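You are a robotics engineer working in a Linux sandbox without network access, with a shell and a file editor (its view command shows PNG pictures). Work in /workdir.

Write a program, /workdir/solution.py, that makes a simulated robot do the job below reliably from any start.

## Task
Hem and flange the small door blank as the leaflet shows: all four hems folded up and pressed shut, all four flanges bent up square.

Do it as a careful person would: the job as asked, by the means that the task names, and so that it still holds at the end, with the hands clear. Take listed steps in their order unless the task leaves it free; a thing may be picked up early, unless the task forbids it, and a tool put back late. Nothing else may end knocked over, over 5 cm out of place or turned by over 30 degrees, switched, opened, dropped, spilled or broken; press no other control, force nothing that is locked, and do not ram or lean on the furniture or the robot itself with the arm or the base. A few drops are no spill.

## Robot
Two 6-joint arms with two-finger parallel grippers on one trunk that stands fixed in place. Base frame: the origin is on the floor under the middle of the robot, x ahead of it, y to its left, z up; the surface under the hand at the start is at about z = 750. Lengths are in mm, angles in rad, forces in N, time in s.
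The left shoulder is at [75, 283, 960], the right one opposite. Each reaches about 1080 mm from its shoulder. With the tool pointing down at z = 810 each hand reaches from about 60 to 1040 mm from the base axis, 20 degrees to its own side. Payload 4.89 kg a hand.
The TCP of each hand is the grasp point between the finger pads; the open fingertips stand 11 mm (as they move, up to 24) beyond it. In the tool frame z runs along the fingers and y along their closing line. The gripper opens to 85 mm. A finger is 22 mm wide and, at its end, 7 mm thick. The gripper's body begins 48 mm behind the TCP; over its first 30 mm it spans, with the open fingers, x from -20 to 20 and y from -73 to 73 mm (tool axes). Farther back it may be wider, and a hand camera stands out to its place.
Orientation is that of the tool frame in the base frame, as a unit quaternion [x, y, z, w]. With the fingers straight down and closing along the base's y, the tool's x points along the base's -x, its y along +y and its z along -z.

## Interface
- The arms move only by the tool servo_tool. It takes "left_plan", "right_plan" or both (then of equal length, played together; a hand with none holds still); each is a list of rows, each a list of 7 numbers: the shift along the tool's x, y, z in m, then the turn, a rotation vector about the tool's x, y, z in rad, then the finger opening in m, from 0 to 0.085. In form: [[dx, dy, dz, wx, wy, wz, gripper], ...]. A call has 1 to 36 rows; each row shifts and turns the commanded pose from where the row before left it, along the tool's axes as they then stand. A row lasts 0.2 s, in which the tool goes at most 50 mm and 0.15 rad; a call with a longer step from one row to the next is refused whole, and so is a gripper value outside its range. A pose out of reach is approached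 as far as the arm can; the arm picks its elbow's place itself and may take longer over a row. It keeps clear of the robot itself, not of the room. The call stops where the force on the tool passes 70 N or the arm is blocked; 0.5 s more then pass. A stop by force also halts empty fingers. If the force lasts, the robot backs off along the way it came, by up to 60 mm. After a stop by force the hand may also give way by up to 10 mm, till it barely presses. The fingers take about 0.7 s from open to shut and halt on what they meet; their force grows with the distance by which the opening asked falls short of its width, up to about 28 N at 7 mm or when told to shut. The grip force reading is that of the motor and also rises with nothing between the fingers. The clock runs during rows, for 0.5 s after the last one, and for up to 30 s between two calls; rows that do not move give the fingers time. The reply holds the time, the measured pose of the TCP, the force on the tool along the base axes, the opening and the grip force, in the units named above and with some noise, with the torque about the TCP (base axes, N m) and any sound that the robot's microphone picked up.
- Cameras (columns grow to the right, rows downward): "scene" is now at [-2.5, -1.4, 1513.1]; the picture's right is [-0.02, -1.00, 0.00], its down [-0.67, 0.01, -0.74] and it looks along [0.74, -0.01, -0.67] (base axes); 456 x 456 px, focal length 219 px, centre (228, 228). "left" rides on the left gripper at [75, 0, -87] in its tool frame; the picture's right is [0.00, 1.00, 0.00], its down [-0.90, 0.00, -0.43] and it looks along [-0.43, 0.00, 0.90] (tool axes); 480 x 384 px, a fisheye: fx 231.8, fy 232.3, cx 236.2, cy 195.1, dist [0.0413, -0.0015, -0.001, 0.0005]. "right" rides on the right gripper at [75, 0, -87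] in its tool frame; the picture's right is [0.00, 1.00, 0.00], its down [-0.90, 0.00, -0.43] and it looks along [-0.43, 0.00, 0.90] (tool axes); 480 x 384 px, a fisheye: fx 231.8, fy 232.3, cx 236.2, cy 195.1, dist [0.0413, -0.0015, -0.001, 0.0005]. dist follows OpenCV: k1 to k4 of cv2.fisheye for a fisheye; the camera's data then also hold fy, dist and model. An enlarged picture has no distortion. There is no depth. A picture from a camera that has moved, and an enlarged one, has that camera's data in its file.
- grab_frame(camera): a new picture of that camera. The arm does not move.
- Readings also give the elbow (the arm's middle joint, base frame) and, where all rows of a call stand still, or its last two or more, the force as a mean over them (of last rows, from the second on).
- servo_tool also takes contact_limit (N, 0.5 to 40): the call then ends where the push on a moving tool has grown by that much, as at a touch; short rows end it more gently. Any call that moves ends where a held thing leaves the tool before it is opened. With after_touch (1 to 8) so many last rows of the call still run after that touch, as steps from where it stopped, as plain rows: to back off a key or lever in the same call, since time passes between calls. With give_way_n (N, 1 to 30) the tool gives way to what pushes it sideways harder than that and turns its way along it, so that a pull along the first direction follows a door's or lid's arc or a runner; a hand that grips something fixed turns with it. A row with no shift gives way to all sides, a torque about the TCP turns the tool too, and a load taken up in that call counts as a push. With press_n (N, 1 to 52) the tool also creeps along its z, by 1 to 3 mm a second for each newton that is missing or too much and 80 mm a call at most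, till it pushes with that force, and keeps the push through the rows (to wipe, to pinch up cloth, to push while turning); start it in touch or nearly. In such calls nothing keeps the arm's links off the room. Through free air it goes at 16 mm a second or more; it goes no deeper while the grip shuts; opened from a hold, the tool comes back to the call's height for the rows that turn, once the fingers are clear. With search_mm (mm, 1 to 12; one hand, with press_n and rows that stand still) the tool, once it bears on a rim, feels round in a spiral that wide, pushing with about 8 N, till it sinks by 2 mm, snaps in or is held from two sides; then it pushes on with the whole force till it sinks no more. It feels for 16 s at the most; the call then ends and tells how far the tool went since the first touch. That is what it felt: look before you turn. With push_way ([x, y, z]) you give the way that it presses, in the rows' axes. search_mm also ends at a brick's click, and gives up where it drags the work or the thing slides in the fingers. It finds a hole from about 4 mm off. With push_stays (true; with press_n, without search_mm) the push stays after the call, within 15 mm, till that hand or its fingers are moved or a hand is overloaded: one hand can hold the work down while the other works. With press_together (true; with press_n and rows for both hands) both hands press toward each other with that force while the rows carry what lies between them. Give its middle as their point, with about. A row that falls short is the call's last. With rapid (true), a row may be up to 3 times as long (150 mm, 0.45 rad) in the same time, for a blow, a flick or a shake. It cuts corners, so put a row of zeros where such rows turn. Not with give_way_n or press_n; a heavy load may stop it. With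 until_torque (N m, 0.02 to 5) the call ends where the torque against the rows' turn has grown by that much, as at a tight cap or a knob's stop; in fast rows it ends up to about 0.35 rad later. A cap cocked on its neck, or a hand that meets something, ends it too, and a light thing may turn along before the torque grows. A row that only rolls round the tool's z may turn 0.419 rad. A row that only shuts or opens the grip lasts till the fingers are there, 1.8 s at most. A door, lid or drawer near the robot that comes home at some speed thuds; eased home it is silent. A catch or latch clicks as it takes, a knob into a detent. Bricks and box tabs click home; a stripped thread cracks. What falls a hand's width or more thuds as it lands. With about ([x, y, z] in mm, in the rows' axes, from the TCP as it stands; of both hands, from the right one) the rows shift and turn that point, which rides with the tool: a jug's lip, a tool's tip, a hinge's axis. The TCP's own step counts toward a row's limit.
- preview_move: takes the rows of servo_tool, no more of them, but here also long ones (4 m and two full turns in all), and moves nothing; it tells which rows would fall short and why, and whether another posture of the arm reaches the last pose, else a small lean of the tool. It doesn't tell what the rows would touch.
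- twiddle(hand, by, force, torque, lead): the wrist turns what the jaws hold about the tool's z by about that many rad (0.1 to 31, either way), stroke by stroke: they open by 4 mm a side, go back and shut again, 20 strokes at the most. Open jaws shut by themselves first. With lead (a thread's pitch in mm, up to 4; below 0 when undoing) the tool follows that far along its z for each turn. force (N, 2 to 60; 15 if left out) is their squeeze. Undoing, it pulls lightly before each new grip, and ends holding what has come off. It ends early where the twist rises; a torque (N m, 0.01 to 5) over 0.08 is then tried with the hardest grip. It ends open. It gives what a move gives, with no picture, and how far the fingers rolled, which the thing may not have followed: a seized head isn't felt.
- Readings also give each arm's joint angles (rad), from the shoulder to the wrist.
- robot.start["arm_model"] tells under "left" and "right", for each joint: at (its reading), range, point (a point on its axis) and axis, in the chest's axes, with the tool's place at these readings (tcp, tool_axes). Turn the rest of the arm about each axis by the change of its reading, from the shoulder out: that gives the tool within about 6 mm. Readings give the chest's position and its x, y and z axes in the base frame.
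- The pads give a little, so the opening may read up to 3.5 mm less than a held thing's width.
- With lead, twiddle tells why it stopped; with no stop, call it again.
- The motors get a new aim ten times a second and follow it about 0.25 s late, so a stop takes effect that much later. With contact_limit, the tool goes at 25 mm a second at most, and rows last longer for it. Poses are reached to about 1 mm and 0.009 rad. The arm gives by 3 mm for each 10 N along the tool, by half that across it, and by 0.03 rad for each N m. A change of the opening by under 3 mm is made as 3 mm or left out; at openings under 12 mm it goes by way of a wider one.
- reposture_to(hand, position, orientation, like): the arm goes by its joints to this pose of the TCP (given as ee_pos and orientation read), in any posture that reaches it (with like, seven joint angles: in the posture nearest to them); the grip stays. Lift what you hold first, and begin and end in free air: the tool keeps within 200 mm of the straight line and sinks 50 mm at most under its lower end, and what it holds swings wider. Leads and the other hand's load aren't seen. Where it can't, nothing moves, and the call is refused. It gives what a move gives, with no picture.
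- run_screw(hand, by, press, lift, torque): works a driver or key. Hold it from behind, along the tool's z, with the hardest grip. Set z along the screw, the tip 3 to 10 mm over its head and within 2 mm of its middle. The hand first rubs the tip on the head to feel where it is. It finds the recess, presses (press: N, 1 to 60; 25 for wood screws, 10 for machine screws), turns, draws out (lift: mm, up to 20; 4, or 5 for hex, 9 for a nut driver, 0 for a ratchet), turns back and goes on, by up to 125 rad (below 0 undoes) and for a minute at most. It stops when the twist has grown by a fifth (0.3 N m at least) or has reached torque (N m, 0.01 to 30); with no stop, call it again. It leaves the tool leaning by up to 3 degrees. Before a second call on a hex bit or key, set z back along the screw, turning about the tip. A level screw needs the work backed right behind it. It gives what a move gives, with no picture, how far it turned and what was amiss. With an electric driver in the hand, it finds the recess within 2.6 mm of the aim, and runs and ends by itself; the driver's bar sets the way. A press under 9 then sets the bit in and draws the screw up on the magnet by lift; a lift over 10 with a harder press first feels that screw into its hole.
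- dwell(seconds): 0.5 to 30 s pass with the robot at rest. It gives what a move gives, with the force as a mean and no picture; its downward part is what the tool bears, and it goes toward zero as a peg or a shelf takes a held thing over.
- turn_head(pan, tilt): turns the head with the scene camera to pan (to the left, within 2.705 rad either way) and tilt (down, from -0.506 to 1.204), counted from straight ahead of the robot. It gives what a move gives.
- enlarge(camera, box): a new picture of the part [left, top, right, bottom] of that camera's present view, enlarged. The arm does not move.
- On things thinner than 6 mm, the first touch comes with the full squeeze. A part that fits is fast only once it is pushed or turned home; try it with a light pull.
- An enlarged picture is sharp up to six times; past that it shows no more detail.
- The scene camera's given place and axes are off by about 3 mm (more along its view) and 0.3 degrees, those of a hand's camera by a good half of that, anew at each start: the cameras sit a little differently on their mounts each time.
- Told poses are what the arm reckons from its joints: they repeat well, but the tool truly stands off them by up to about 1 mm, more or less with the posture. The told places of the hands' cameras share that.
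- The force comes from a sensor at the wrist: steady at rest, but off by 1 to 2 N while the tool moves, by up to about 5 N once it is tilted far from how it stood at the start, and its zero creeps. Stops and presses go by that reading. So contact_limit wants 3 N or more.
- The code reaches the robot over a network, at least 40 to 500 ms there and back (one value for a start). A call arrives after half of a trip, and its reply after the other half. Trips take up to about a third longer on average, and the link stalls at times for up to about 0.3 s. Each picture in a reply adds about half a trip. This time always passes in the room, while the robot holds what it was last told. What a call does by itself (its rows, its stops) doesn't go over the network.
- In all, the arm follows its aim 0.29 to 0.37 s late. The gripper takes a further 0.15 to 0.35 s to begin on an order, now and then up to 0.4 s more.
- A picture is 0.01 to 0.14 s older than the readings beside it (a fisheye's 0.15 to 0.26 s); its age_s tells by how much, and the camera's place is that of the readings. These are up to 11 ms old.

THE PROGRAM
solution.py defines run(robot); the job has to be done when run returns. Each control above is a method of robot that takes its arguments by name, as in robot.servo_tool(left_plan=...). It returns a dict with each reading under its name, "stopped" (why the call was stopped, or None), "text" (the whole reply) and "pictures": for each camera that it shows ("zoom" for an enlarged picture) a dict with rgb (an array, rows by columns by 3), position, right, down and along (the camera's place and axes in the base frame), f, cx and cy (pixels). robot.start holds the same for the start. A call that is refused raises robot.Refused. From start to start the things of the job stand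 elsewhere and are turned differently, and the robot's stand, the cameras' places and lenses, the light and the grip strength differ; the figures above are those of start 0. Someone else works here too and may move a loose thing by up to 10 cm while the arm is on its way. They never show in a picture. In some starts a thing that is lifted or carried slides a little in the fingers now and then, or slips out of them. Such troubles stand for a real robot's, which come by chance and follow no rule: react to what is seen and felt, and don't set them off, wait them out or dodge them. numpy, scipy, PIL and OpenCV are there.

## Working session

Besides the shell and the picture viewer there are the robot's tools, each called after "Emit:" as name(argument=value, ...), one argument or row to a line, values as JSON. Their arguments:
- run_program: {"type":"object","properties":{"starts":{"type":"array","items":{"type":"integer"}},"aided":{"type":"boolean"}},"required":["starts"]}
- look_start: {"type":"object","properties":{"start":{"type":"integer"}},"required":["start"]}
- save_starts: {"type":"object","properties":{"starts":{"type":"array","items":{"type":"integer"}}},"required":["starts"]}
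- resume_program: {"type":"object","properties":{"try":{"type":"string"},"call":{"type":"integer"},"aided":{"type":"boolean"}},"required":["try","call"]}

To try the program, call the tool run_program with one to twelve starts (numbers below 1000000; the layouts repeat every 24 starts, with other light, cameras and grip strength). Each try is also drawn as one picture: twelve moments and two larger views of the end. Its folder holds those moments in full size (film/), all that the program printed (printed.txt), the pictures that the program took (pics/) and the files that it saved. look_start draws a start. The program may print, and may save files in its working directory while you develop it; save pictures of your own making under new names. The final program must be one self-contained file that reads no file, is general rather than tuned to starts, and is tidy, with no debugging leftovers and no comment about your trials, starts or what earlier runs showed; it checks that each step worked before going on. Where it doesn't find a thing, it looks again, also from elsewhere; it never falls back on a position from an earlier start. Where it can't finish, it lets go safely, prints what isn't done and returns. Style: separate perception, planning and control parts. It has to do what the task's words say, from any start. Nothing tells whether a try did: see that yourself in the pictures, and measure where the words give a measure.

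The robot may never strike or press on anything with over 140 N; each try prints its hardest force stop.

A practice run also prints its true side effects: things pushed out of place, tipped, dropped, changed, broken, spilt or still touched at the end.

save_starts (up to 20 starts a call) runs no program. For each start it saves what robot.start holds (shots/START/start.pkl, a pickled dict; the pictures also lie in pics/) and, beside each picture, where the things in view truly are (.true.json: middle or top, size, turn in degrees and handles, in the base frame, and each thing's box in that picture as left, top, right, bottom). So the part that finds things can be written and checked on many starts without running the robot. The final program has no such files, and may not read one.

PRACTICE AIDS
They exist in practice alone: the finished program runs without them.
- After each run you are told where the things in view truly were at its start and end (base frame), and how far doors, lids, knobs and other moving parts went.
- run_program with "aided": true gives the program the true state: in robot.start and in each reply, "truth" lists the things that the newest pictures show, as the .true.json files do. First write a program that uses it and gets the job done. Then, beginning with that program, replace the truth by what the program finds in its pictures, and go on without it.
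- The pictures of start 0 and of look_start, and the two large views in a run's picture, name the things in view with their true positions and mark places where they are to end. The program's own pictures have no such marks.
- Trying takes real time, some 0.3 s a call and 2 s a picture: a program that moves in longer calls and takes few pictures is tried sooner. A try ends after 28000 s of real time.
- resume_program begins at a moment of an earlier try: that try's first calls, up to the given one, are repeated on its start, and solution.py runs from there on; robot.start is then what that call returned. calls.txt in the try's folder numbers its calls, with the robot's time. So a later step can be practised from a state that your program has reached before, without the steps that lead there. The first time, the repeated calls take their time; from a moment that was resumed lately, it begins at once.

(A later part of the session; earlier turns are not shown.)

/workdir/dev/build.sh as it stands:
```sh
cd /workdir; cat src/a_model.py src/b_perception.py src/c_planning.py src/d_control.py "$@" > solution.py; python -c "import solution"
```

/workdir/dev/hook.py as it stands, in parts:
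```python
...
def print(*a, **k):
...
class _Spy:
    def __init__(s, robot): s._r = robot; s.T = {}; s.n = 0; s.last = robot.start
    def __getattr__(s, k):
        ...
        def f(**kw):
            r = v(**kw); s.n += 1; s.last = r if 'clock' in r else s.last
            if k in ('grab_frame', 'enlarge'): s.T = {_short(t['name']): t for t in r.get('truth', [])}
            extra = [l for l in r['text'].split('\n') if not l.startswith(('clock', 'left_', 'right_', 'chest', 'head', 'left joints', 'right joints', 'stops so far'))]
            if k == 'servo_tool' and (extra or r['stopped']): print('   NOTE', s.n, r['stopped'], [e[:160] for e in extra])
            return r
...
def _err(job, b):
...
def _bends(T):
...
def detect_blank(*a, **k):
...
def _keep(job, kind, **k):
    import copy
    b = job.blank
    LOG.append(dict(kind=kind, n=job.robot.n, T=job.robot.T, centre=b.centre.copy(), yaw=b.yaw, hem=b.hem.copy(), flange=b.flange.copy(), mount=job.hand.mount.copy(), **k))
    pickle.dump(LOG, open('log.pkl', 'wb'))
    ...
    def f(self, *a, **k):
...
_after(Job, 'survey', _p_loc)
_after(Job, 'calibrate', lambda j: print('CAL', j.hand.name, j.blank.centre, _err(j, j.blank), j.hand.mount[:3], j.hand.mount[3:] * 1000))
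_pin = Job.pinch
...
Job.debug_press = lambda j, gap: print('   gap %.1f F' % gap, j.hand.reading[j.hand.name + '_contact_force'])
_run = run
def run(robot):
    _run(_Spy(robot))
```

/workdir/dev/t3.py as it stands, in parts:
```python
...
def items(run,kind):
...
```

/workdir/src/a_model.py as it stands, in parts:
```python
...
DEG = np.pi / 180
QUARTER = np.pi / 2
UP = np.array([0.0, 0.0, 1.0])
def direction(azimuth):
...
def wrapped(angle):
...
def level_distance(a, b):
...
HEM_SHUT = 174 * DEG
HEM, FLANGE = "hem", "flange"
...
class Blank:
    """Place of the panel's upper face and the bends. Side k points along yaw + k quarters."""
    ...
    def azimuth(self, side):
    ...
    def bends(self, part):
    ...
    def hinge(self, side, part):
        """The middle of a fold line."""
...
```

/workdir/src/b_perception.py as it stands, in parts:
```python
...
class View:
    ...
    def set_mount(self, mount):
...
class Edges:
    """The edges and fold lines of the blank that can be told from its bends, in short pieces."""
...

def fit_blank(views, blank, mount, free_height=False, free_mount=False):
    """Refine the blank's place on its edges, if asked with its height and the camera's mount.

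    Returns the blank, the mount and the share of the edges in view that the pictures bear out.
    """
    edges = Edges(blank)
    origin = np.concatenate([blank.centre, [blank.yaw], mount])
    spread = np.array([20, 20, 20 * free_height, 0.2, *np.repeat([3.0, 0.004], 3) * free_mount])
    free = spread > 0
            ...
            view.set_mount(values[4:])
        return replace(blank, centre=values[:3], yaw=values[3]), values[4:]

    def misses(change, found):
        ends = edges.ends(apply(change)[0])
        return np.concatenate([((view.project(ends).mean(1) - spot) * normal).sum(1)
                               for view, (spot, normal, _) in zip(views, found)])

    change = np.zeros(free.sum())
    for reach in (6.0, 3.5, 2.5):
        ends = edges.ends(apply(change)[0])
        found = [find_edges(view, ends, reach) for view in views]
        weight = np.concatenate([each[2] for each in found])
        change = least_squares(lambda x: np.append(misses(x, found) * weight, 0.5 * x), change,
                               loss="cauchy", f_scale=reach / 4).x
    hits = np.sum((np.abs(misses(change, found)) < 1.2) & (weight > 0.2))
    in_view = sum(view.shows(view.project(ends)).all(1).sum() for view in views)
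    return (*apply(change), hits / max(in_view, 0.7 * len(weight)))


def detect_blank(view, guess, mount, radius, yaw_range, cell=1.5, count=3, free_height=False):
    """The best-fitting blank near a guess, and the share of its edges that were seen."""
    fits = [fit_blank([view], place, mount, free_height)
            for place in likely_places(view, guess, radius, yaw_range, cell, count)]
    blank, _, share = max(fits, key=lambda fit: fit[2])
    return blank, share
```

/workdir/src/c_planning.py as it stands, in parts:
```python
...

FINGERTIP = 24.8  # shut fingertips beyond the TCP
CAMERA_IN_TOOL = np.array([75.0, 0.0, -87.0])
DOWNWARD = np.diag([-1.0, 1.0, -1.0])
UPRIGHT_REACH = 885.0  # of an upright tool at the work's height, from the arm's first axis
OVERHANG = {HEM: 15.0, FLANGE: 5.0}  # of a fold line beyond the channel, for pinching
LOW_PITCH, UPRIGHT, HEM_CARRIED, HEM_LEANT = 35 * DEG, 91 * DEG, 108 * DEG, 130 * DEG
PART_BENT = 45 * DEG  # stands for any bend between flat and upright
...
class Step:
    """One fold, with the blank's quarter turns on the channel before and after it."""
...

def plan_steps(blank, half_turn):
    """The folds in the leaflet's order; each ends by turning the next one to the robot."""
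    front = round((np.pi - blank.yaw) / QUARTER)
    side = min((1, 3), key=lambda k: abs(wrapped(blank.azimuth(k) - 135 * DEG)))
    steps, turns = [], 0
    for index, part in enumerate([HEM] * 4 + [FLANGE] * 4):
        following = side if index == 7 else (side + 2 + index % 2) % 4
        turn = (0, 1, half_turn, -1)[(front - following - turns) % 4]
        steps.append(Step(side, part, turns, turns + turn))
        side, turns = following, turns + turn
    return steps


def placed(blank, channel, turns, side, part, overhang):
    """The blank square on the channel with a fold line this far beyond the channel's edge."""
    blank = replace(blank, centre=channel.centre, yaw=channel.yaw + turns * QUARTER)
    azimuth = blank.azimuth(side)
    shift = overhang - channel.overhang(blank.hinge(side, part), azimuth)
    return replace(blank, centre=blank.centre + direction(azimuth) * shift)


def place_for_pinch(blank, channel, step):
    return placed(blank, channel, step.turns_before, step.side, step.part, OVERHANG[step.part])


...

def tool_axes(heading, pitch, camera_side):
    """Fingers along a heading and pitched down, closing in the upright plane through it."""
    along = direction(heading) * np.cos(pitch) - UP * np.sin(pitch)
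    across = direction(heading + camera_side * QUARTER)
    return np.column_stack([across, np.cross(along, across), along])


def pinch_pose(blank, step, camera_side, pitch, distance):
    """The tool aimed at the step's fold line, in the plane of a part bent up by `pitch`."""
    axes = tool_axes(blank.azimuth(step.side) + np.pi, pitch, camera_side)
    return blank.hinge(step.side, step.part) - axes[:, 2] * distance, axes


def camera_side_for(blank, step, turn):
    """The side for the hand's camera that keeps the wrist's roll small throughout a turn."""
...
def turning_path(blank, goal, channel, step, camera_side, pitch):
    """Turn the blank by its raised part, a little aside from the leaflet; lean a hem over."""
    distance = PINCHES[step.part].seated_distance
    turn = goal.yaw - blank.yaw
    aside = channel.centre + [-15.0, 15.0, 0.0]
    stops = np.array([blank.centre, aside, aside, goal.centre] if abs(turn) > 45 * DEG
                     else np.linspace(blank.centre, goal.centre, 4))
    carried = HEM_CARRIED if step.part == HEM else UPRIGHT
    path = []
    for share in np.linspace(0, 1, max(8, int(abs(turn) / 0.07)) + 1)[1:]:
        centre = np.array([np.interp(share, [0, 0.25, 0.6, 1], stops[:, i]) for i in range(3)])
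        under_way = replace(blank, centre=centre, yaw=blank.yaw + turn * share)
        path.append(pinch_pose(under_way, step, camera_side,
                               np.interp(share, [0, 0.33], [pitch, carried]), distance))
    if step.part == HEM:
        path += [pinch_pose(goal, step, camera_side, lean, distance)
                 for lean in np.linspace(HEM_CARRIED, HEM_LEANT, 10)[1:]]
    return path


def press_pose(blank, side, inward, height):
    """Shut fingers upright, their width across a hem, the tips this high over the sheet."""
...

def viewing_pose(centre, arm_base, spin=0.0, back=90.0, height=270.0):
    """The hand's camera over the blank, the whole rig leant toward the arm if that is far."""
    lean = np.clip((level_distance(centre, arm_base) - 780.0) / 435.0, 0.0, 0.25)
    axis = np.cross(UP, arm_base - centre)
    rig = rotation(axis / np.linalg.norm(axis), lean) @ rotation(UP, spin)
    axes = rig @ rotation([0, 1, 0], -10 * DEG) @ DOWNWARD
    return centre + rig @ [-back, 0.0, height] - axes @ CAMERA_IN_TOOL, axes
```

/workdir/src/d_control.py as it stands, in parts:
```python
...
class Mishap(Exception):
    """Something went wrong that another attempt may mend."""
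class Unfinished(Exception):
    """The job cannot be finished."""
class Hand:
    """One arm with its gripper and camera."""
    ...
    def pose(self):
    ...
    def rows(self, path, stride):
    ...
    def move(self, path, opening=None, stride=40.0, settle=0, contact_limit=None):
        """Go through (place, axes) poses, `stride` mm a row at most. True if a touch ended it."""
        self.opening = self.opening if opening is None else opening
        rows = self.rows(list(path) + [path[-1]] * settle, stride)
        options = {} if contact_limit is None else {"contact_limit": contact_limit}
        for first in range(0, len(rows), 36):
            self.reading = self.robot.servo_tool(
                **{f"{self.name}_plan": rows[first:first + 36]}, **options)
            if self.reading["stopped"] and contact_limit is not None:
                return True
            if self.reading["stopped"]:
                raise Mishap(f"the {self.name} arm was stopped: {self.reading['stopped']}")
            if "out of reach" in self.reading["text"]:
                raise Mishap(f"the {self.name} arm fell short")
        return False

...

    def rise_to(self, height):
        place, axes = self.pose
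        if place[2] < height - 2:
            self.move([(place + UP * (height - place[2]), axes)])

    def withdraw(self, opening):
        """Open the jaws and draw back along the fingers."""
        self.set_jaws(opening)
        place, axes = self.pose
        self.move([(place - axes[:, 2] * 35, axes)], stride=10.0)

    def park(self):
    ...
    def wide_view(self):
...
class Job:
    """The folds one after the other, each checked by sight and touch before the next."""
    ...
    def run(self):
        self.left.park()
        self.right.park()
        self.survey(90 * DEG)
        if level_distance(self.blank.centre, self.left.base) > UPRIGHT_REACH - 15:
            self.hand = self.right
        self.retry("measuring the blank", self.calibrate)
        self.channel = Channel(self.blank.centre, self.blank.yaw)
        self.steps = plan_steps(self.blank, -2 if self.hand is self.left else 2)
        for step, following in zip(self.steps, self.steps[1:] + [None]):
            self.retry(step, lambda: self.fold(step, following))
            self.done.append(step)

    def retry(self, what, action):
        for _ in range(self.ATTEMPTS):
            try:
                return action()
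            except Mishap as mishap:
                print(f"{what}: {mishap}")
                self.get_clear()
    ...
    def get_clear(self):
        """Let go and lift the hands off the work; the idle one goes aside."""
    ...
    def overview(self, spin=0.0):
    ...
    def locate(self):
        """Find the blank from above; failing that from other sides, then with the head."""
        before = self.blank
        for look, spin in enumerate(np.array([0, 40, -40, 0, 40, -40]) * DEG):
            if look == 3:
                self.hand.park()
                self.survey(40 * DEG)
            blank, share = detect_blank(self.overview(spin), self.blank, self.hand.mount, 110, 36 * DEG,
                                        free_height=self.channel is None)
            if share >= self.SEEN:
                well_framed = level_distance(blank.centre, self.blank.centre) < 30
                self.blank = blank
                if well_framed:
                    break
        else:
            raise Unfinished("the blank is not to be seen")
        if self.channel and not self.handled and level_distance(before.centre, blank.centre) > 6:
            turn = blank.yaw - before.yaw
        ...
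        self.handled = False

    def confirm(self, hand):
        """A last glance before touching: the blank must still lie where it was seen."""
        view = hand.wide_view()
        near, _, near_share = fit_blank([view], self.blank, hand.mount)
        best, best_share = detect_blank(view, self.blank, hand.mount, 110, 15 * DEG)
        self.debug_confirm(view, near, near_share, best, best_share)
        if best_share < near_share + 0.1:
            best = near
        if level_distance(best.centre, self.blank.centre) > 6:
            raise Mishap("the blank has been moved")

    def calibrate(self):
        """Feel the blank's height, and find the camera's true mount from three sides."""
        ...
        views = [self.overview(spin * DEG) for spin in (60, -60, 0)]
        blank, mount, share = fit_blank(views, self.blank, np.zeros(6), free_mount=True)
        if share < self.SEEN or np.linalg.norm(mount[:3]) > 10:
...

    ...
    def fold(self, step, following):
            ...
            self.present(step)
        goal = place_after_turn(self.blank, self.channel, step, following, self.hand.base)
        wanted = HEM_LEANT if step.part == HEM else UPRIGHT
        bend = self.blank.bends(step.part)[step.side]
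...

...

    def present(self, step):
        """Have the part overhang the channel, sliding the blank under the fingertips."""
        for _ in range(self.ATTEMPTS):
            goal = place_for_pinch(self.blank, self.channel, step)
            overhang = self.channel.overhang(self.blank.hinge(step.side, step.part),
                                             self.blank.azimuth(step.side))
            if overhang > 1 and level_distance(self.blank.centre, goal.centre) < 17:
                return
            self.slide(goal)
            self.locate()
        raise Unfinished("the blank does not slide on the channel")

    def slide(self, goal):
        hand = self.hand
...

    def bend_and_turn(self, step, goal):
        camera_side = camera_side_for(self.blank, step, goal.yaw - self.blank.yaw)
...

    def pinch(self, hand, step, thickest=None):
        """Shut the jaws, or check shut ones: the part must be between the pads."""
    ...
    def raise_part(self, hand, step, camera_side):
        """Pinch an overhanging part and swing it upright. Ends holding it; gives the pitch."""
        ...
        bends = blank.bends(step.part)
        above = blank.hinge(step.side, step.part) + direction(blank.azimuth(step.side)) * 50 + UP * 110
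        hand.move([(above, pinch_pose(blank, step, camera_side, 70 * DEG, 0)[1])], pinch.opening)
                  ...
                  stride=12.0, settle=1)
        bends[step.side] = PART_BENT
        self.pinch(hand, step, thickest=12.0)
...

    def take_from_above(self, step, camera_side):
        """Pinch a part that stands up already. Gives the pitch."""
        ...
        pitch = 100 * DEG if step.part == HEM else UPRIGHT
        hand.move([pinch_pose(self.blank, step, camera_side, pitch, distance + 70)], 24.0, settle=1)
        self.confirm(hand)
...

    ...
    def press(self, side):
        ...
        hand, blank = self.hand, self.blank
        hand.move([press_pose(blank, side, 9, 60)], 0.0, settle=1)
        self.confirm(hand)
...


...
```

View /tmp/c.png

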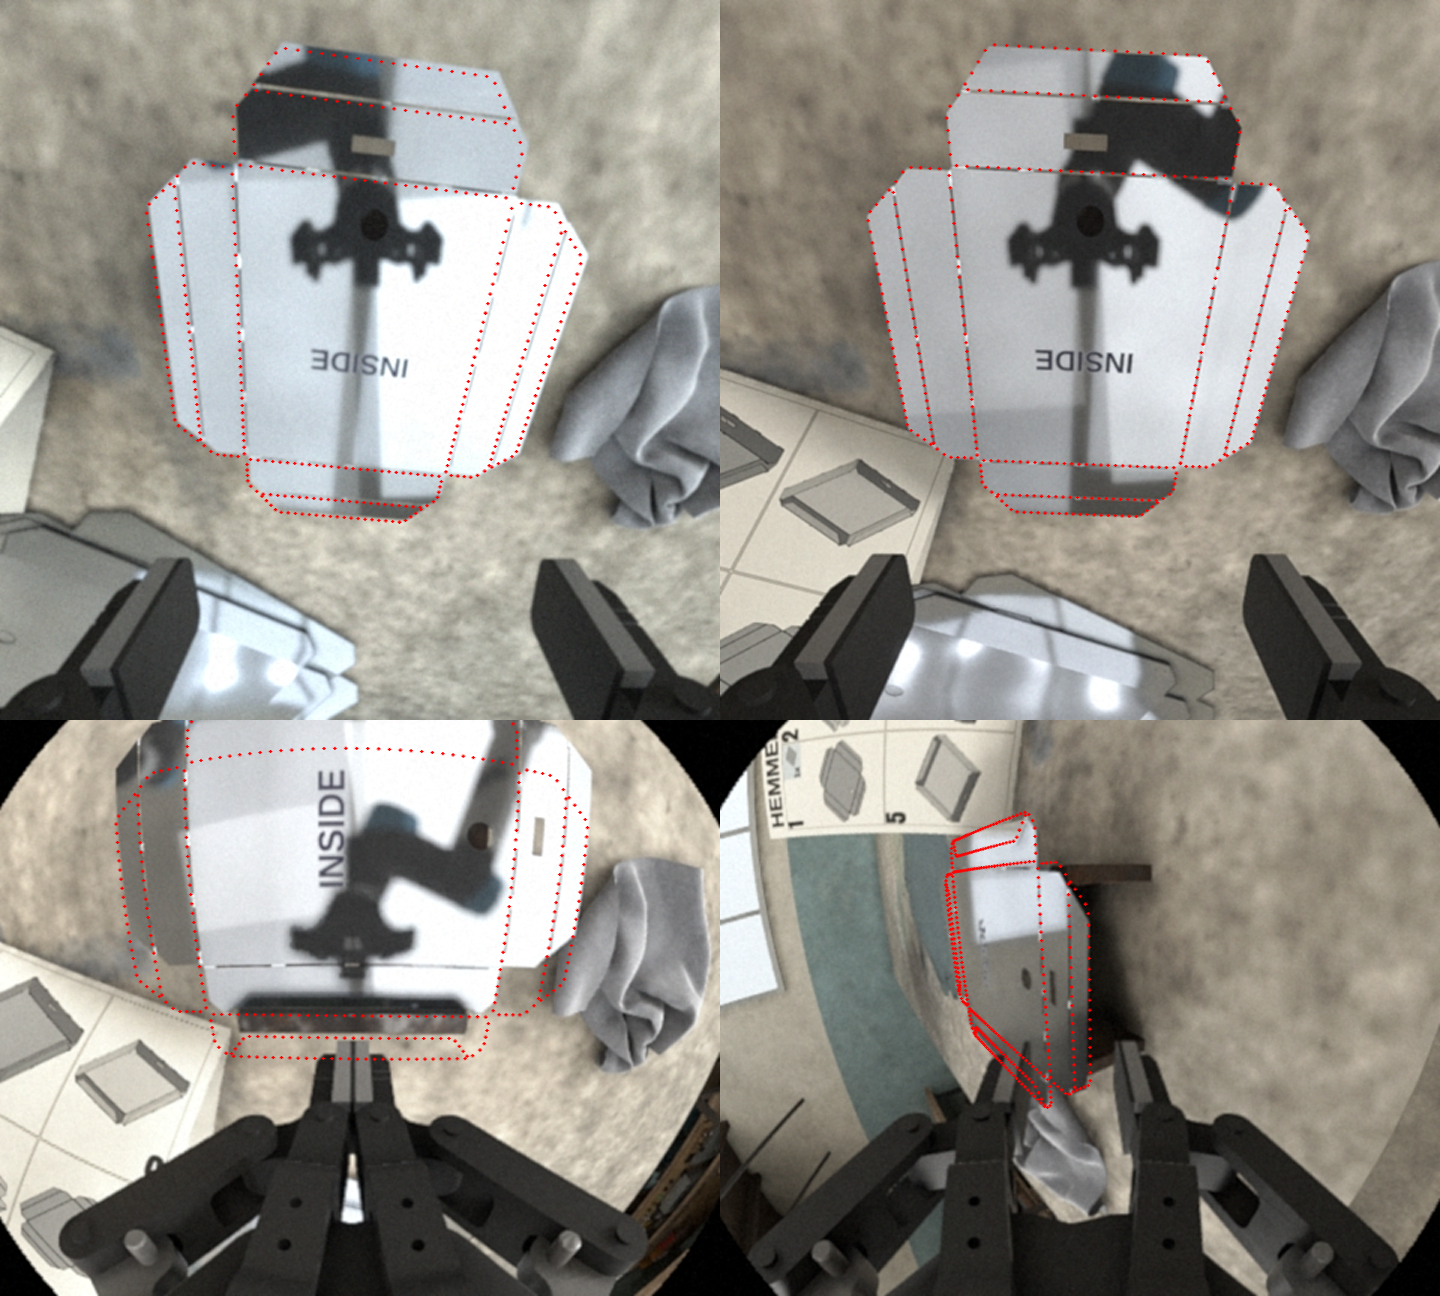

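```bash
cd /workdir/src; python - <<'E'
def sub(s,a,b,n=1):
    assert s.count(a)>=1,a
    return s.replace(a,b)
def between(s,a,b,new):
    i=s.index(a); j=s.index(b,i); return s[:i]+new+s[j:]
s=open('b_perception.py').read()
s=between(s,'def fit_blank','    def misses','''def fit_blank(views, blank, mount, free=None):
    """Refine the blank's place on its edges, and with it its "height", "flanges" or the "mount".

    Returns the blank, the mount and the share of the edges in view that the pictures bear out.
    """
    edges = Edges(blank)
    origin = np.concatenate([blank.centre, [blank.yaw], blank.flange, mount])
    spread = np.concatenate([[20, 20, 20 * (free == "height"), 0.2],
                             np.full(4, 0.2) * (free == "flanges"),
                             np.repeat([0.5, 0.0006], 3) * (free == "mount")])

    def apply(change):
        values = origin.copy()
        values[spread > 0] += change * spread[spread > 0]
        for view in views:
            view.set_mount(values[8:])
        return replace(blank, centre=values[:3], yaw=values[3], flange=values[4:8]), values[8:]

''')
s=sub(s,"change = np.zeros(free.sum())","change = np.zeros(np.count_nonzero(spread))")
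s=sub(s,'''        change = least_squares(lambda x: np.append(misses(x, found) * weight, 0.5 * x), change,
                               loss="cauchy", f_scale=reach / 4).x
''','''        change = least_squares(
            lambda x: np.append(np.arctan(misses(x, found) / reach * 4) * reach / 4 * weight, 0.5 * x),
            change).x
''')
s=sub(s,"count=3, free_height=False","count=3, free=None"); s=sub(s,"place, mount, free_height)","place, mount, free)")
open('b_perception.py','w').write(s)

s=open('c_planning.py').read()
s=sub(s,"FINGERTIP = 24.8","FINGERTIP = 24.5")
s=sub(s,"108 * DEG, 130 * DEG","108 * DEG, 131 * DEG")
s=between(s,'def plan_steps','def placed','''def plan_steps(blank, half_turn):
    """The folds in the leaflet's order.

    Each fold ends with a turn that brings the next one to the robot or to its left. End hems
    go to the far side for pressing, because only the channel's length leaves room for them.
    """
    side = min((1, 3), key=lambda k: abs(wrapped(blank.azimuth(k) - 135 * DEG)))
    first_turn = -1 if faces_left(blank, side) else half_turn
    steps, turns = [], 0
    for part, turn, to_next_side in (
            (HEM, first_turn, 2), (HEM, 1, 3), (HEM, half_turn, 2), (HEM, half_turn, 1),
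            (FLANGE, -1, 2), (FLANGE, -1, 1), (FLANGE, half_turn, 2), (FLANGE, 0, 0)):
        steps.append(Step(side, part, turns, turns + turn))
        side, turns = (side + to_next_side) % 4, turns + turn
    return steps


def faces_left(blank, side):
    return np.sin(blank.azimuth(side)) > 0.7


''')
s=between(s,'def place_for_pinch','def tool_axes','''def within_reach(blank, step, arm_base):
    """The blank drawn toward an arm as far as an upright tool at the step's fold needs."""
    wrist = blank.hinge(step.side, step.part)
    excess = level_distance(wrist, arm_base) - UPRIGHT_REACH - (10.0 if step.part == HEM else 0.0)
    nearer = np.array([-0.65, 0.8 * np.sign(arm_base[1]), 0.0])
    return replace(blank, centre=blank.centre + nearer * np.clip(excess, 0.0, 35.0))


def place_for_pinch(blank, channel, step):
    return placed(blank, channel, step.turns_before, step.side, step.part, OVERHANG[step.part])


def place_after_turn(blank, channel, step, following):
    """A hem must lie on the channel to be pressed; else the next fold is to overhang it."""
    if step.part == HEM:
        return placed(blank, channel, step.turns_after, step.side, HEM, -5.0)
    return place_for_pinch(blank, channel, following or step)


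''')
s=sub(s,'''        path += [pinch_pose(goal, step, camera_side, lean, distance)
                 for lean in np.linspace(HEM_CARRIED, HEM_LEANT, 10)[1:]]
''','''        for share in np.linspace(0, 1, 10)[1:]:
            lifted = replace(goal, centre=goal.centre + UP * 3 * share ** 2)  # room to open the jaws
            path.append(pinch_pose(lifted, step, camera_side,
                                   HEM_CARRIED + (HEM_LEANT - HEM_CARRIED) * share, distance))
''')
s=sub(s,"def viewing_pose(centre, arm_base, spin=0.0, back=90.0, height=270.0):","def viewing_pose(centre, arm_base, spin):")
s=sub(s,"[-back, 0.0, height]","[-90.0, 0.0, 270.0]")
open('c_planning.py','w').write(s)

s=open('d_control.py').read()
s=sub(s,'''        if level_distance(self.blank.centre, self.left.base) > UPRIGHT_REACH - 15:
            self.hand = self.right
''','''        left, right = (level_distance(self.blank.centre, hand.base) for hand in (self.left, self.right))
        if left > max(UPRIGHT_REACH - 40, right + 10):
            self.hand = self.right
''')
s=sub(s,'''            self.done.append(step)
''','''            self.done.append(step)
        self.inspect()

    def inspect(self):
        views = [self.overview(spin * DEG) for spin in (60, -60, 0)]
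        blank, _, share = fit_blank(views, self.blank, self.hand.mount, "flanges")
        self.debug_inspect(blank, share)
''')
s=sub(s,"free_height=self.channel is None","free=None if self.channel else \"height\"")
s=sub(s,"np.zeros(6), free_mount=True)","np.zeros(6), \"mount\")")
s=between(s,'    def confirm','    def calibrate','''    def confirm(self, hand):
        """A last glance before touching: the blank must still lie where it was seen."""
        view = hand.wide_view()
        near, _, near_share = fit_blank([view], self.blank, hand.mount, "height")
        best, best_share = detect_blank(view, self.blank, hand.mount, 110, 15 * DEG, free="height")
        self.debug_confirm(view, near, near_share, best, best_share)
        if best_share < near_share + 0.1:
            best = near
        if level_distance(best.centre, self.blank.centre) > 7:
            raise Mishap("the blank has been moved")

''')
s=sub(s,"        goal = place_after_turn(self.blank, self.channel, step, following, self.hand.base)\n","        goal = place_after_turn(self.blank, self.channel, step, following)\n        goal = within_reach(goal, step, self.hand.base)\n")
s=sub(s,"            goal = place_for_pinch(self.blank, self.channel, step)\n","            goal = place_for_pinch(self.blank, self.channel, step)\n            goal = within_reach(goal, step, self.raiser(step).base)\n")
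s=between(s,'    def bend_and_turn','    def pinch','''    def raiser(self, step):
        """A part at the left is out of the right arm's way, so the left arm raises it."""
        return self.left if faces_left(self.blank, step.side) else self.hand

    def bend_and_turn(self, step, goal):
        camera_side = camera_side_for(self.blank, step, goal.yaw - self.blank.yaw)
        raiser = self.raiser(step)
        if self.blank.bends(step.part)[step.side] >= UPRIGHT:
            pitch = self.take_from_above(step, camera_side)
        elif raiser is self.hand:
            pitch = self.raise_part(raiser, step, camera_side)
        else:
            self.hand.park()
            self.raise_part(raiser, step, camera_side)
            self.get_clear()
            self.locate()
            pitch = self.take_from_above(step, camera_side)
        self.turn(step, goal, camera_side, pitch)
        self.hand.withdraw(9.0)

''')
s=between(s,'        above = blank.hinge','        bends[step.side] = PART_BENT','''        hand.move([pinch_pose(blank, step, camera_side, 70 * DEG, distance) for distance in (130, 90)],
                  pinch.opening, settle=1)
        self.confirm(hand)
        self.handled = True
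        hand.move([pinch_pose(blank, step, camera_side, pitch, pinch.low_distance + back)
                   for pitch, back in ((50 * DEG, 55), (LOW_PITCH, 45), (LOW_PITCH, 30), (LOW_PITCH, 15),
                                       (LOW_PITCH, 5), (LOW_PITCH, 0))], settle=1)
''')
open('d_control.py','w').write(s)
s=open('../dev/hook.py').read()
s=sub(s,"s.T = {}; s.n = 0;","s.T = {}; s.n = 0; s.np = 0;")
s=sub(s,"if k in ('grab_frame', 'enlarge'): s.T =","if k in ('grab_frame', 'enlarge'): s.np += 1; s.T =")
s=sub(s,"n=job.robot.n,","n=job.robot.n, np=job.robot.np,")
s=sub(s,"(extra or r['stopped'])","(extra or r['stopped']) and 'contact_limit' not in kw")
s=sub(s,"_run = run\n","Job.debug_inspect = lambda j, b, sh: (print('INSPECT', b.flange / DEG, '%.2f' % sh, _err(j, b), _bends(j.robot.T)), _keep(j, 'inspect'))\n_run = run\n")
s=sub(s,"lambda j: print('CAL', j.hand.name, j.blank.centre, _err(j, j.blank), j.hand.mount[:3], j.hand.mount[3:] * 1000))","lambda j: (print('CAL', j.hand.name, j.blank.centre, _err(j, j.blank), j.hand.mount[:3], j.hand.mount[3:] * 1000), _keep(j, 'cal')))")
open('../dev/hook.py','w').write(s)
E
cd ..; cat src/a_model.py src/b_perception.py src/c_planning.py src/d_control.py > dev/sol.py
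cat > dev/mock.py <<'E'
import sys; from kin import Kin,S
import sol; from sol import *
class Fake:
    class Refused(Exception): pass
    def __init__(s):
        s.start=dict(S); s.K={n:Kin(S,n) for n in('left','right')}; s.q={n:s.K[n].q0.copy() for n in s.K}; s.r=dict(S); s.worst={}; s.tag='init'
    def servo_tool(s,contact_limit=None,**kw):
        (k,rows),=kw.items(); n=k[:-5]; p=np.array(s.r[n+'_ee_pos']); R=Rotation.from_quat(s.r[n+'_orientation']).as_matrix()
        for w in rows:
            assert np.linalg.norm(w[:3])<=0.05 and np.linalg.norm(w[3:6])<=.15
            p=p+R@w[:3]*1000; R=R@Rotation.from_rotvec(w[3:6]).as_matrix()
            s.q[n],e,P=s.K[n].ik(p,R,s.q[n]); s.worst.setdefault(s.tag,[]).append([e,*s.q[n],min(P[3][2],P[4][2])])
        s.r=dict(s.r); s.r[n+'_ee_pos']=p; s.r[n+'_orientation']=Rotation.from_matrix(R).as_quat(); s.r[n+'_width']=2.0 if rows[-1][6]==0 else rows[-1][6]*1000
        s.r['stopped']='touch' if contact_limit else None; s.r['text']=''
        if contact_limit: s.r[n+'_ee_pos']=p+[0,0,10]
        return s.r
def test(x,y,yaw):
    F=Fake(); j=Job(F); j.blank=Blank(np.array([x,y,826.]),yaw*DEG)
    Hand.sharp_view=lambda s:None; j.survey=lambda *a:None; j.confirm=lambda h:None; j.debug_inspect=lambda *a:None
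    sol.detect_blank=lambda v,b,*a,**k:(b,1); sol.fit_blank=lambda v,b,m,*a:(b,m,1)
    def dp(g): j.hand.reading[j.hand.name+'_ee_pos']+=0
    def press(side):
        h=j.hand; h.move([press_pose(j.blank,side,9,60)],0.); h.move([press_pose(j.blank,side,10,-9)]); j.blank.hem[side]=HEM_SHUT; j.locate()
    j.press=press; f=j.fold
    def fold(a,b): F.tag=str(a); f(a,b)
    j.fold=fold; j.run()
    W={k:np.array(v) for k,v in F.worst.items()}; A=np.vstack(list(W.values()))
    print((x,y,yaw),j.hand.name,'elbow %.2f..%.2f j6 %.2f..%.2f j7 %.2f..%.2f wz %.0f'%(A[:,3].min(),A[:,3].max(),A[:,5].min(),A[:,5].max(),A[:,6].min(),A[:,6].max(),A[:,7].min()),{k:(round(float(v[:,0].max()),1),round(float(v[:,3].min()),2)) for k,v in W.items() if v[:,0].max()>0.3 or v[:,3].min()<0.3})
if __name__=='__main__':
  for a in [(812,0,0),(812,-20,-5),(800,-175,-10),(800,175,10),(620,135,10),(620,-135,-10),(715,-110,-8),(770,-40,5),(728,-141,-6)]: test(*a)
E
cd dev; python mock.py; sh build.sh dev/hook.py
```

```text
(812, 0, 0) left elbow 0.24..1.91 j6 0.61..2.03 j7 -1.28..2.02 wz 902 {'end flange 1': (0.0, 0.24)}
(812, -20, -5) right elbow 0.03..1.91 j6 0.61..2.17 j7 -1.21..2.10 wz 372 {'side hem 2': (911.4, 0.03), 'side flange 1': (0.0, 0.25)}
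(800, -175, -10) right elbow 0.03..2.07 j6 0.61..2.20 j7 -1.29..1.99 wz 902 {'side hem 1': (426.9, 0.03), 'side flange 1': (52.4, 0.03)}
(800, 175, 10) left elbow 0.72..2.07 j6 0.62..2.02 j7 -1.29..1.99 wz 902 {}
(620, 135, 10) left elbow 1.45..2.36 j6 0.62..2.24 j7 -1.19..2.21 wz 909 {}
(620, -135, -10) left elbow 0.69..1.97 j6 0.61..2.15 j7 -1.18..2.14 wz 906 {}
(715, -110, -8) left elbow 0.35..1.92 j6 0.61..2.07 j7 -1.24..2.06 wz 903 {}
(770, -40, 5) right elbow 0.50..2.06 j6 0.61..2.23 j7 -1.36..1.88 wz 900 {}
(728, -141, -6) right elbow 0.61..2.22 j6 0.61..2.20 j7 -1.29..2.00 wz 902 {}
```

```bash
cd /workdir/src; cat > ../dev/ed.py <<'E'
def sub(s,a,b,n=1):
    assert s.count(a)>=1,a
    return s.replace(a,b)
def between(s,a,b,new):
    i=s.index(a); j=s.index(b,i); return s[:i]+new+s[j:]
E
python - <<'E'
exec(open('../dev/ed.py').read())
s=open('c_planning.py').read()
s=sub(s,"OVERHANG = {HEM: 15.0, FLANGE: 5.0}  # of a fold line beyond the channel, for pinching\n","")
s=between(s,'    Each fold ends with','    """\n    side =','''    Each fold ends with a turn that brings the next one to the robot or to its left. Every
    hem goes to the far side, where the channel's length leaves room to press it.
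''')
s=sub(s,'''            (HEM, first_turn, 2), (HEM, 1, 3), (HEM, half_turn, 2), (HEM, half_turn, 1),
            (FLANGE, -1, 2), (FLANGE, -1, 1), (FLANGE, half_turn, 2), (FLANGE, 0, 0)):''','''            (HEM, first_turn, 2), (HEM, half_turn, 1), (HEM, -1, 2), (HEM, half_turn, 1),
            (FLANGE, -1, 2), (FLANGE, 1, 3), (FLANGE, half_turn, 2), (FLANGE, 0, 0)):''')
s=between(s,'def placed','def tool_axes','''def centred(blank, channel, turns):
    return replace(blank, centre=channel.centre, yaw=channel.yaw + turns * QUARTER)


def overhang(blank, channel, step):
    """How far the step's fold line lies beyond the channel's edge."""
    return channel.overhang(blank.hinge(step.side, step.part), blank.azimuth(step.side))


def shifted(blank, side, distance):
    return replace(blank, centre=blank.centre + direction(blank.azimuth(side)) * distance)


def within_reach(blank, spot, arm_base):
    """The blank drawn toward an arm as far as an upright tool at a spot on it needs."""
    excess = np.clip(level_distance(spot, arm_base) - UPRIGHT_REACH, 0.0, 35.0)
    return replace(blank, centre=blank.centre + excess * np.array([-0.65, 0.8 * np.sign(arm_base[1]), 0]))


def place_for_pinch(blank, channel, step, arm_base):
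    """As central as leaves the fold line clear of the channel."""
    goal = centred(blank, channel, step.turns_before)
    goal = shifted(goal, step.side, max(0.0, 5.0 - overhang(goal, channel, step)))
    return within_reach(goal, goal.hinge(step.side, step.part), arm_base)


def place_after_turn(blank, channel, step, following, arm_base):
    """A hem must lie on the channel to be pressed; else the next fold is to overhang it."""
    if step.part == HEM:
        goal = centred(blank, channel, step.turns_after)
        goal = shifted(goal, step.side, -5.0 - overhang(goal, channel, step))
        return within_reach(goal, press_pose(goal, step.side, 10, 0)[0], arm_base)
    goal = place_for_pinch(blank, channel, following or step, arm_base)
    return within_reach(goal, goal.hinge(step.side, FLANGE), arm_base)


''')
open('c_planning.py','w').write(s)
s=open('d_control.py').read()
s=sub(s,"step, following)\n        goal = within_reach(goal, step, self.hand.base)\n","step, following, self.hand.base)\n")
s=between(s,'    def present','    def slide','''    def present(self, step):
        """Have the part overhang the channel within reach, sliding the blank if need be."""
        base = self.raiser(step).base
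        for _ in range(self.ATTEMPTS):
            blank, goal = self.blank, place_for_pinch(self.blank, self.channel, step, base)
            if (overhang(blank, self.channel, step) > 1 and level_distance(blank.centre, goal.centre) < 24
                    and level_distance(blank.hinge(step.side, step.part), base) < UPRIGHT_REACH + 8):
                return
            self.slide(goal)
            self.locate()
        raise Unfinished("the blank does not slide on the channel")

''')
open('d_control.py','w').write(s)
E
cd ..; cat src/a_model.py src/b_perception.py src/c_planning.py src/d_control.py > dev/sol.py;cd dev; python mock.py; sh build.sh dev/hook.py
```

```text
(812, 0, 0) left elbow 0.24..1.91 j6 0.61..2.05 j7 -1.28..2.03 wz 902 {'end flange 1': (0.0, 0.24)}
(812, -20, -5) right elbow 0.25..1.91 j6 0.61..2.12 j7 -1.21..2.11 wz 905 {'side flange 2': (0.0, 0.25)}
(800, -175, -10) right elbow 0.03..2.12 j6 0.61..2.04 j7 -1.29..2.01 wz 902 {'side hem 1': (219.3, 0.1), 'end hem 1': (12.8, 0.03), 'side flange 2': (52.0, 0.03)}
(800, 175, 10) left elbow 0.72..2.12 j6 0.62..2.04 j7 -1.29..2.01 wz 902 {}
(620, 135, 10) left elbow 1.45..2.39 j6 0.62..2.27 j7 -1.19..2.24 wz 909 {}
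(620, -135, -10) left elbow 0.69..2.01 j6 0.61..2.17 j7 -1.18..2.16 wz 906 {}
(715, -110, -8) left elbow 0.36..1.92 j6 0.61..2.08 j7 -1.24..2.07 wz 903 {}
(770, -40, 5) right elbow 0.50..2.11 j6 0.61..1.92 j7 -1.36..1.89 wz 900 {}
(728, -141, -6) right elbow 0.61..2.26 j6 0.61..2.06 j7 -1.29..2.01 wz 903 {}
```

```bash
cd /workdir/src; python - <<'E'
exec(open('../dev/ed.py').read())
s=open('d_control.py').read()
s=between(s,'    def rise_to','    def withdraw','''    def rise_to(self, height):
        """Up, and a little toward the shoulder, since the reach is shorter higher up."""
        place, axes = self.pose
        if place[2] < height - 2:
            slant = (self.base - place) * [1, 1, 0] / level_distance(self.base, place)
            self.move([(place + (UP + 0.4 * slant) * (height - place[2]), axes)])

''')
s=sub(s,"pitch, distance + 70)], 24.0","pitch, distance + 48)], 24.0")
s=sub(s,"press_pose(blank, side, 9, 60)","press_pose(blank, side, 9, 45)")
s=sub(s,'''            if "out of reach" in self.reading["text"]:
                raise Mishap(f"the {self.name} arm fell short")
''','''        if "out of reach" in self.reading["text"] and np.linalg.norm(self.pose[0] - path[-1][0]) > 3:
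            raise Mishap(f"the {self.name} arm fell short")
''')
open('d_control.py','w').write(s)
s=open('c_planning.py').read()
s=sub(s,"UPRIGHT_REACH = 885.0","UPRIGHT_REACH = 880.0")
open('c_planning.py','w').write(s)
s=open('d_control.py').read()
s=sub(s,"max(UPRIGHT_REACH - 40, right + 10)","max(UPRIGHT_REACH - 35, right + 10)")
open('d_control.py','w').write(s)
E
cd ..; sed -i 's/side,9,60/side,9,45/' dev/mock.py; cat src/a_model.py src/b_perception.py src/c_planning.py src/d_control.py > dev/sol.py;cd dev; python mock.py; sh build.sh dev/hook.py
```

```text
(812, 0, 0) left elbow 0.39..1.91 j6 0.61..2.05 j7 -1.28..2.03 wz 902 {}
(812, -20, -5) right elbow 0.25..1.91 j6 0.61..2.12 j7 -1.22..2.11 wz 905 {'side flange 2': (0.0, 0.25)}
(800, -175, -10) right elbow 0.48..2.12 j6 0.61..2.04 j7 -1.29..2.01 wz 902 {}
(800, 175, 10) left elbow 0.79..2.12 j6 0.62..2.04 j7 -1.29..2.01 wz 902 {}
(620, 135, 10) left elbow 1.49..2.39 j6 0.62..2.27 j7 -1.19..2.24 wz 909 {}
(620, -135, -10) left elbow 0.76..2.01 j6 0.61..2.17 j7 -1.18..2.16 wz 906 {}
(715, -110, -8) left elbow 0.51..1.92 j6 0.61..2.08 j7 -1.24..2.07 wz 903 {}
(770, -40, 5) right elbow 0.59..2.11 j6 0.61..1.92 j7 -1.36..1.89 wz 900 {}
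(728, -141, -6) right elbow 0.84..2.26 j6 0.61..2.06 j7 -1.29..2.01 wz 903 {}
```

Emit:
run_program(
  starts=[4,6],
  aided=true,
)

```text
start 4: the program ran to its end; ended at 469 s after 222 calls; force stops 0; side effects: none; picture: runs/017_start4/film.png
truly, at the start (base frame, mm): left side hem of the small door blank middle [738.0, -38.0, 826.0], turned to -0.0 degrees (shut 0.0, open 90.0); lock end hem of the small door blank middle [611.0, -130.0, 826.0], turned to -0.0 degrees (shut 0.0, open 90.0); left side flange of the small door blank middle [736.0, -60.0, 826.0], turned to -0.0 degrees (shut 0.0, open 90.0); lock end flange of the small door blank middle [633.0, -132.0, 826.0], turned to -0.0 degrees (shut 0.0, open 90.0); right side hem of the small door blank middle [718.0, -244.0, 826.0], turned to -0.0 degrees (shut 0.0, open 90.0); right side flange of the small door blank middle [720.0, -223.0, 826.0], turned to -0.0 degrees (shut 0.0, open 90.0); leaflet middle [739.0, -598.0, 883.0], turned -119.0 degrees; small door blank middle [728.0, -141.0, 826.0], turned -96.0 degrees; channel offcut middle [728.0, -141.0, 787.0], turned -96.0 degrees; cotton rag middle [820.0, 113.0, 765.0], its own corners [[828.0, 173.0, 751.0], [917.0, 108.0, 755.0], [840.0, 50.0, 761.0], [710.0, 174.0, 751.0]], 36% lying open
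truly, at the end (base frame, mm): 
truly, parts that move: left side hem of the small door blank turns from 0 (shut) to 90 (open) degrees: -0 at the start, -0 to 174 on the way, 174 at the end; lock end hem of the small door blank turns from 0 (shut) to 90 (open) degrees: -0 at the start, -0 to 174 on the way, 174 at the end; left side flange of the small door blank turns from 0 (shut) to 90 (open) degrees: -0 at the start, -0.3 to 90.8 on the way, 90.7 at the end; lock end flange of the small door blank turns from 0 (shut) to 90 (open) degrees: -0 at the start, -0.4 to 90.7 on the way, 90.6 at the end; right side hem of the small door blank turns from 0 (shut) to 90 (open) degrees: -0 at the start, -0 to 174 on the way, 174 at the end; right side flange of the small door blank turns from 0 (shut) to 90 (open) degrees: -0 at the start, -0.2 to 90.8 on the way, 90.8 at the end; hinge end flange of the small door blank turns from 0 (shut) to 90 (open) degrees: -0 at the start, -0.1 to 90.8 on the way, 90.5 at the end; hinge end hem of the small door blank turns from 0 (shut) to 90 (open) degrees: -0 at the start, -0 to 174 on the way, 174 at the end
All four hems are shut and all four flanges are square.

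start 6: the program ran to its end; ended at 486 s after 197 calls; force stops 0; side effects: none; picture: runs/017_start6/film.png
truly, at the start (base frame, mm): right side hem of the small door blank middle [641.0, -128.0, 826.0], turned to -0.0 degrees (shut 0.0, open 90.0); right side flange of the small door blank middle [642.0, -107.0, 826.0], turned to -0.0 degrees (shut 0.0, open 90.0); left side hem of the small door blank middle [650.0, 78.0, 826.0], turned to -0.0 degrees (shut 0.0, open 90.0); lock end hem of the small door blank middle [529.0, -20.0, 826.0], turned to -0.0 degrees (shut 0.0, open 90.0); lock end flange of the small door blank middle [550.0, -21.0, 826.0], turned to -0.0 degrees (shut 0.0, open 90.0); left side flange of the small door blank middle [649.0, 56.0, 826.0], turned to -0.0 degrees (shut 0.0, open 90.0); small door blank middle [646.0, -25.0, 826.0], turned -93.0 degrees; leaflet middle [766.0, -361.0, 883.0], turned -112.0 degrees; channel offcut middle [646.0, -25.0, 787.0], turned -93.0 degrees; cotton rag middle [724.0, 233.0, 765.0], its own corners [[729.0, 294.0, 751.0], [822.0, 233.0, 755.0], [747.0, 171.0, 761.0], [612.0, 289.0, 751.0]], 36% lying open; hinge end flange of the small door blank middle [742.0, -30.0, 826.0], turned to -0.0 degrees (shut 0.0, open 90.0)
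truly, at the end (base frame, mm): 
truly, parts that move: right side hem of the small door blank turns from 0 (shut) to 90 (open) degrees: -0 at the start, -0 to 174 on the way, 174 at the end; right side flange of the small door blank turns from 0 (shut) to 90 (open) degrees: -0 at the start, -0.1 to 90.5 on the way, 90.5 at the end; left side hem of the small door blank turns from 0 (shut) to 90 (open) degrees: -0 at the start, -0 to 174 on the way, 174 at the end; lock end hem of the small door blank turns from 0 (shut) to 90 (open) degrees: -0 at the start, -0 to 174 on the way, 174 at the end; lock end flange of the small door blank turns from 0 (shut) to 90 (open) degrees: -0 at the start, -0.3 to 90.1 on the way, 90.1 at the end; left side flange of the small door blank turns from 0 (shut) to 90 (open) degrees: -0 at the start, -0.2 to 90.3 on the way, 90.3 at the end; hinge end flange of the small door blank turns from 0 (shut) to 90 (open) degrees: -0 at the start, -0.2 to 90.3 on the way, 90.3 at the end; hinge end hem of the small door blank turns from 0 (shut) to 90 (open) degrees: -0 at the start, -0 to 174 on the way, 174 at the end
end hem 2: the blank slid in the fingers
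All four hems are shut and all four flanges are square.
```

```bash
cd /workdir; for r in $(ls -d runs/* | tail -2); do echo $r; sed -e 's/ *w[0-9.]* \[[^]]*\]//g; s/ ch \[.*//; s/  */ /g' $r/dev.txt | awk '/CONF/{printf "%s;", $0; next}{print}' | sed -e 's/#[0-9]* CONF/C/g' | cut -c1-200 | grep -v "^==" | head -40; done
```

```text
runs/017_start4
 #4 t5 LOC [ 729.8 -139.6 826. ] -5.7 sh0.68 
 #6 t10 LOC [ 723.8 -139.7 825.4] -5.8 sh0.79 err [-4. 1.7] -0.3 
 C [0.3 1. ] 0.68 [0.4 1. ] 0.70;CAL right [ 725.7 -141.2 825.1] err [-2.1 0.1] -0.2 [-2. 1.2 1.3] [-0.4 -0.8 -0.3]
 C [ 0.9 -3.7] 0.71 [ 1.4 -3.7] 0.69; #33 t65 LOC [ 726.1 -140.2 825.1] -5.7 sh0.82 err [-2.4 0.7] -0.0 h1=91.4
 C [-0.3 -1.7] 0.65 [-0.2 -1.9] 0.68; #43 t86 LOC [ 700.8 -140.6 825.1] -95.7 sh0.77 err [-2.3 -0.2] -0.3 h1=129.2
 C [ 0.7 -0.2] 0.66 [1.3 1. ] 0.78; gap 0.9 F [-5.5, -1.2, 21.3]
 #51 t99 LOC [ 707.7 -141.8 825.1] -95.8 sh0.86 err [-0.7 -1.1] -0.3 
 C [-0.5 1. ] 0.69 [-0.7 0.9] 0.74; #66 t139 LOC [ 700.6 -137.8 825.1] 83.9 sh0.82 err [-0.9 1.1] -0.1 h3=127.2
 C [-0. -0.4] 0.83 [-0. -0.4] 0.83; gap 1.0 F [-5.8, -2.1, 22.1]
 #74 t152 LOC [ 706. -138.2 825.1] 83.7 sh0.83 err [-0.8 1.3] -0.1 
 C [-0.1 -4.8] 0.64 [-0.2 -5.2] 0.65; #90 t188 LOC [ 706.1 -138.2 825.1] 83.3 sh0.78 err [-1.2 -0.7] -0.4 h0=91.3
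 C [-0.3 -0.5] 0.64 [-0.3 -0.5] 0.64; #100 t210 LOC [ 688. -136.9 825.1] -5.7 sh0.80 err [-2.4 0.7] -0.2 h0=128.3
 C [ 1.9 -1.3] 0.73 [ 1.9 -1.3] 0.71; gap 1.3 F [-4.2, -1.6, 20.4]
 #108 t223 LOC [ 694. -137. 825.1] -5.8 sh0.72 err [-0.5 0.7] -0.2 
 C [ 0. -1.6] 0.67 [-1.7 -1.4] 0.74; #115 t234 LOC [ 722.5 -142.5 825.1] -6.4 sh0.74 err [-2.4 -0.7] -0.3 
 C [0.3 0.7] 0.70 [0.3 0.7] 0.70; #130 t274 LOC [ 688.2 -137.8 825.1] 174.0 sh0.83 err [-1.1 0.8] -0.2 h2=119.0 f2=4.9
 C [ 0.5 -1.7] 0.66 [ 0.6 -1.8] 0.69; gap 1.0 F [-4.0, -1.8, 20.0]
 #138 t288 LOC [ 694.3 -138.2 825.1] 174.1 sh0.90 err [-1.2 0.5] -0.3 f2=4.6
 C [-0.3 -1.4] 0.68 [-0.4 -1.4] 0.66; #145 t298 LOC [ 725.3 -138.2 825.1] 174.2 sh0.91 err [-1.1 0.5] -0.3 f2=4.6
 C [ 1. -5.] 0.71 [ 0.9 -5.5] 0.74; #161 t335 LOC [ 726.6 -140. 825.1] 174.2 sh0.92 err [-0.8 -0.3] -0.2 f2=4.6 f3=90.8
 C [-0.6 -0.9] 0.68 [-0.5 -0.9] 0.68; #171 t354 LOC [ 707.9 -139.2 825.1] 84.1 sh0.81 err [-1.1 -0.7] -0.2 f2=4.6 f3=90.8
 C [0.7 0.5] 0.71 [0.7 0.5] 0.71; #185 t385 LOC [ 720.8 -140.7 825.1] 174.3 sh0.94 err [-1.1 0.1] -0.1 f1=90.7 f2=4.6 f3=90.8
 C [0.6 0.6] 0.82 [0.7 0.6] 0.81; #200 t424 LOC [ 720.9 -141.8 825.1] 354.1 sh0.86 err [-1.9 -0. ] 0.1 f0=90.5 f1=90.7 f2=4.6 f3=90.8
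 C [ 2.6 -0.2] 0.86 [ 2.5 -0.1] 0.87; #214 t454 LOC [ 721.1 -139.5 825.1] 354.3 sh0.88 err [-1.4 -0.3] -0.1 f0=90.5 f1=90.7 f2=90.6 f3=90.8
INSPECT [91.8 91. 92. 92. ] 0.87 err [-1. -0.1] -0.1 f0=90.5 f1=90.7 f2=90.6 f3=90.8
All four hems are shut and all four flanges are square.
runs/017_start6
 #4 t4 LOC [635.6 -21.1 826. ] -2.4 sh0.90 
 #6 t12 LOC [643.9 -26. 824.9] -2.6 sh0.95 err [-2.1 -0.9] -0.1 
 C [-0.2 0. ] 0.74 [ 0.9 -0.1] 0.71;CAL left [644.6 -25.2 825.4] err [-1.4 -0.1] -0.1 [1. 0.6 0.3] [-0.1 0.4 0.1]
 C [-0.1 -0.4] 0.70 [ 0.6 -0.4] 0.67; #31 t72 LOC [618.2 -24.7 825.4] -93.0 sh0.84 err [-0.3 -0.9] -0.1 h1=123.5
 C [ 0.1 -0. ] 0.82 [-0.3 0.7] 0.86; gap 0.8 F [-4.0, 3.6, 18.1]
 #39 t88 LOC [623.4 -24.1 825.4] -92.9 sh0.94 err [-1.4 0.4] -0.1 
 C [ 1.1 -0.7] 0.79 [ 3.3 -2.2] 0.75; #54 t133 LOC [621.5 -22.6 825.4] -272.4 sh0.91 err [-0.2 0.4] 0.0 h3=127.7
 C [-0.3 -0.2] 0.81 [-0.9 -1. ] 0.72; gap 1.0 F [-4.4, 2.1, 18.8]
 #62 t150 LOC [626.5 -23.8 825.4] -272.5 sh0.96 err [-0.3 -0.8] -0.1 
 C [-0.4 0.4] 0.69 [-1.7 0.2] 0.71; #76 t187 LOC [609.1 -22.7 825.4] -362.6 sh0.77 err [-0.4 0.3] 0.1 h0=128.1
 C [ 0.3 -0.8] 0.79 [ 0.3 -0.8] 0.79; gap 0.8 F [-4.6, 3.4, 18.8]
 #84 t204 LOC [613.5 -23.5 825.4] -362.7 sh0.92 err [-1.4 0.5] -0.0 
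 C [-0.4 -1. ] 0.71 [-0.4 -1.1] 0.72; #91 t217 LOC [643.5 -26. 825.4] -362.7 sh0.92 err [-1.4 0.5] -0.0 
 C [ 1.5 -1.5] 0.77 [ 1.4 -1.4] 0.79; #106 t261 LOC [594.9 -22.3 825.4] -542.7 sh0.91 err [-0.5 -0.1] -0.1 h2=125.2
end hem 2: the blank slid in the fingers
 #108 t264 LOC [595.1 -22.3 825.4] -542.7 sh0.92 err [-0.3 -0.1] -0.1 h2=125.2
 C [0.6 0. ] 0.76 [0.8 0. ] 0.78; #118 t288 LOC [608.9 -24.3 825.4] -542.6 sh0.87 err [-0.1 0.2] -0.2 h2=127.1
 C [ 0.3 -0.6] 0.81 [ 0.2 -0.9] 0.79; gap 0.8 F [-4.8, 3.4, 19.5]
 #126 t304 LOC [613.7 -24.7 825.4] -542.5 sh0.92 err [-0.3 0.3] 0.1 
 C [-0.2 -1.1] 0.70 [-0.1 -1.1] 0.68; #133 t318 LOC [644.1 -22.6 825.4] -542.7 sh0.89 err [-0.7 0.3] -0.1 
 C [ 0.1 -0.9] 0.68 [ 0.1 -0.9] 0.68; #147 t354 LOC [627.2 -25. 825.4] -632.6 sh0.90 err [-0.7 0. ] -0.1 f3=90.5
 C [ 0.4 -0.2] 0.75 [ 0.4 -0.2] 0.75; #161 t390 LOC [642. -25.9 825.4] -542.7 sh0.83 err [-0.5 0.1] 0.1 f1=90.3 f3=90.5
 C [ 0.9 -1.2] 0.80 [ 1. -1.2] 0.78; #176 t433 LOC [641.8 -25.1 825.4] -722.5 sh0.96 err [-0.2 -0.1] 0.2 f0=90.3 f1=90.3 f3=90.5
 C [0.4 0.6] 0.85 [0.1 0.6] 0.87; #190 t468 LOC [640.3 -26.7 825.4] -722.7 sh0.92 err [-1.2 0. ] -0.0 f0=90.3 f1=90.3 f2=90.1 f3=90.5
INSPECT [91. 90.5 91.8 91.9] 0.87 err [-0.8 -0.1] -0.0 f0=90.3 f1=90.3 f2=90.1 f3=90.5
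All four hems are shut and all four flanges are square.
```

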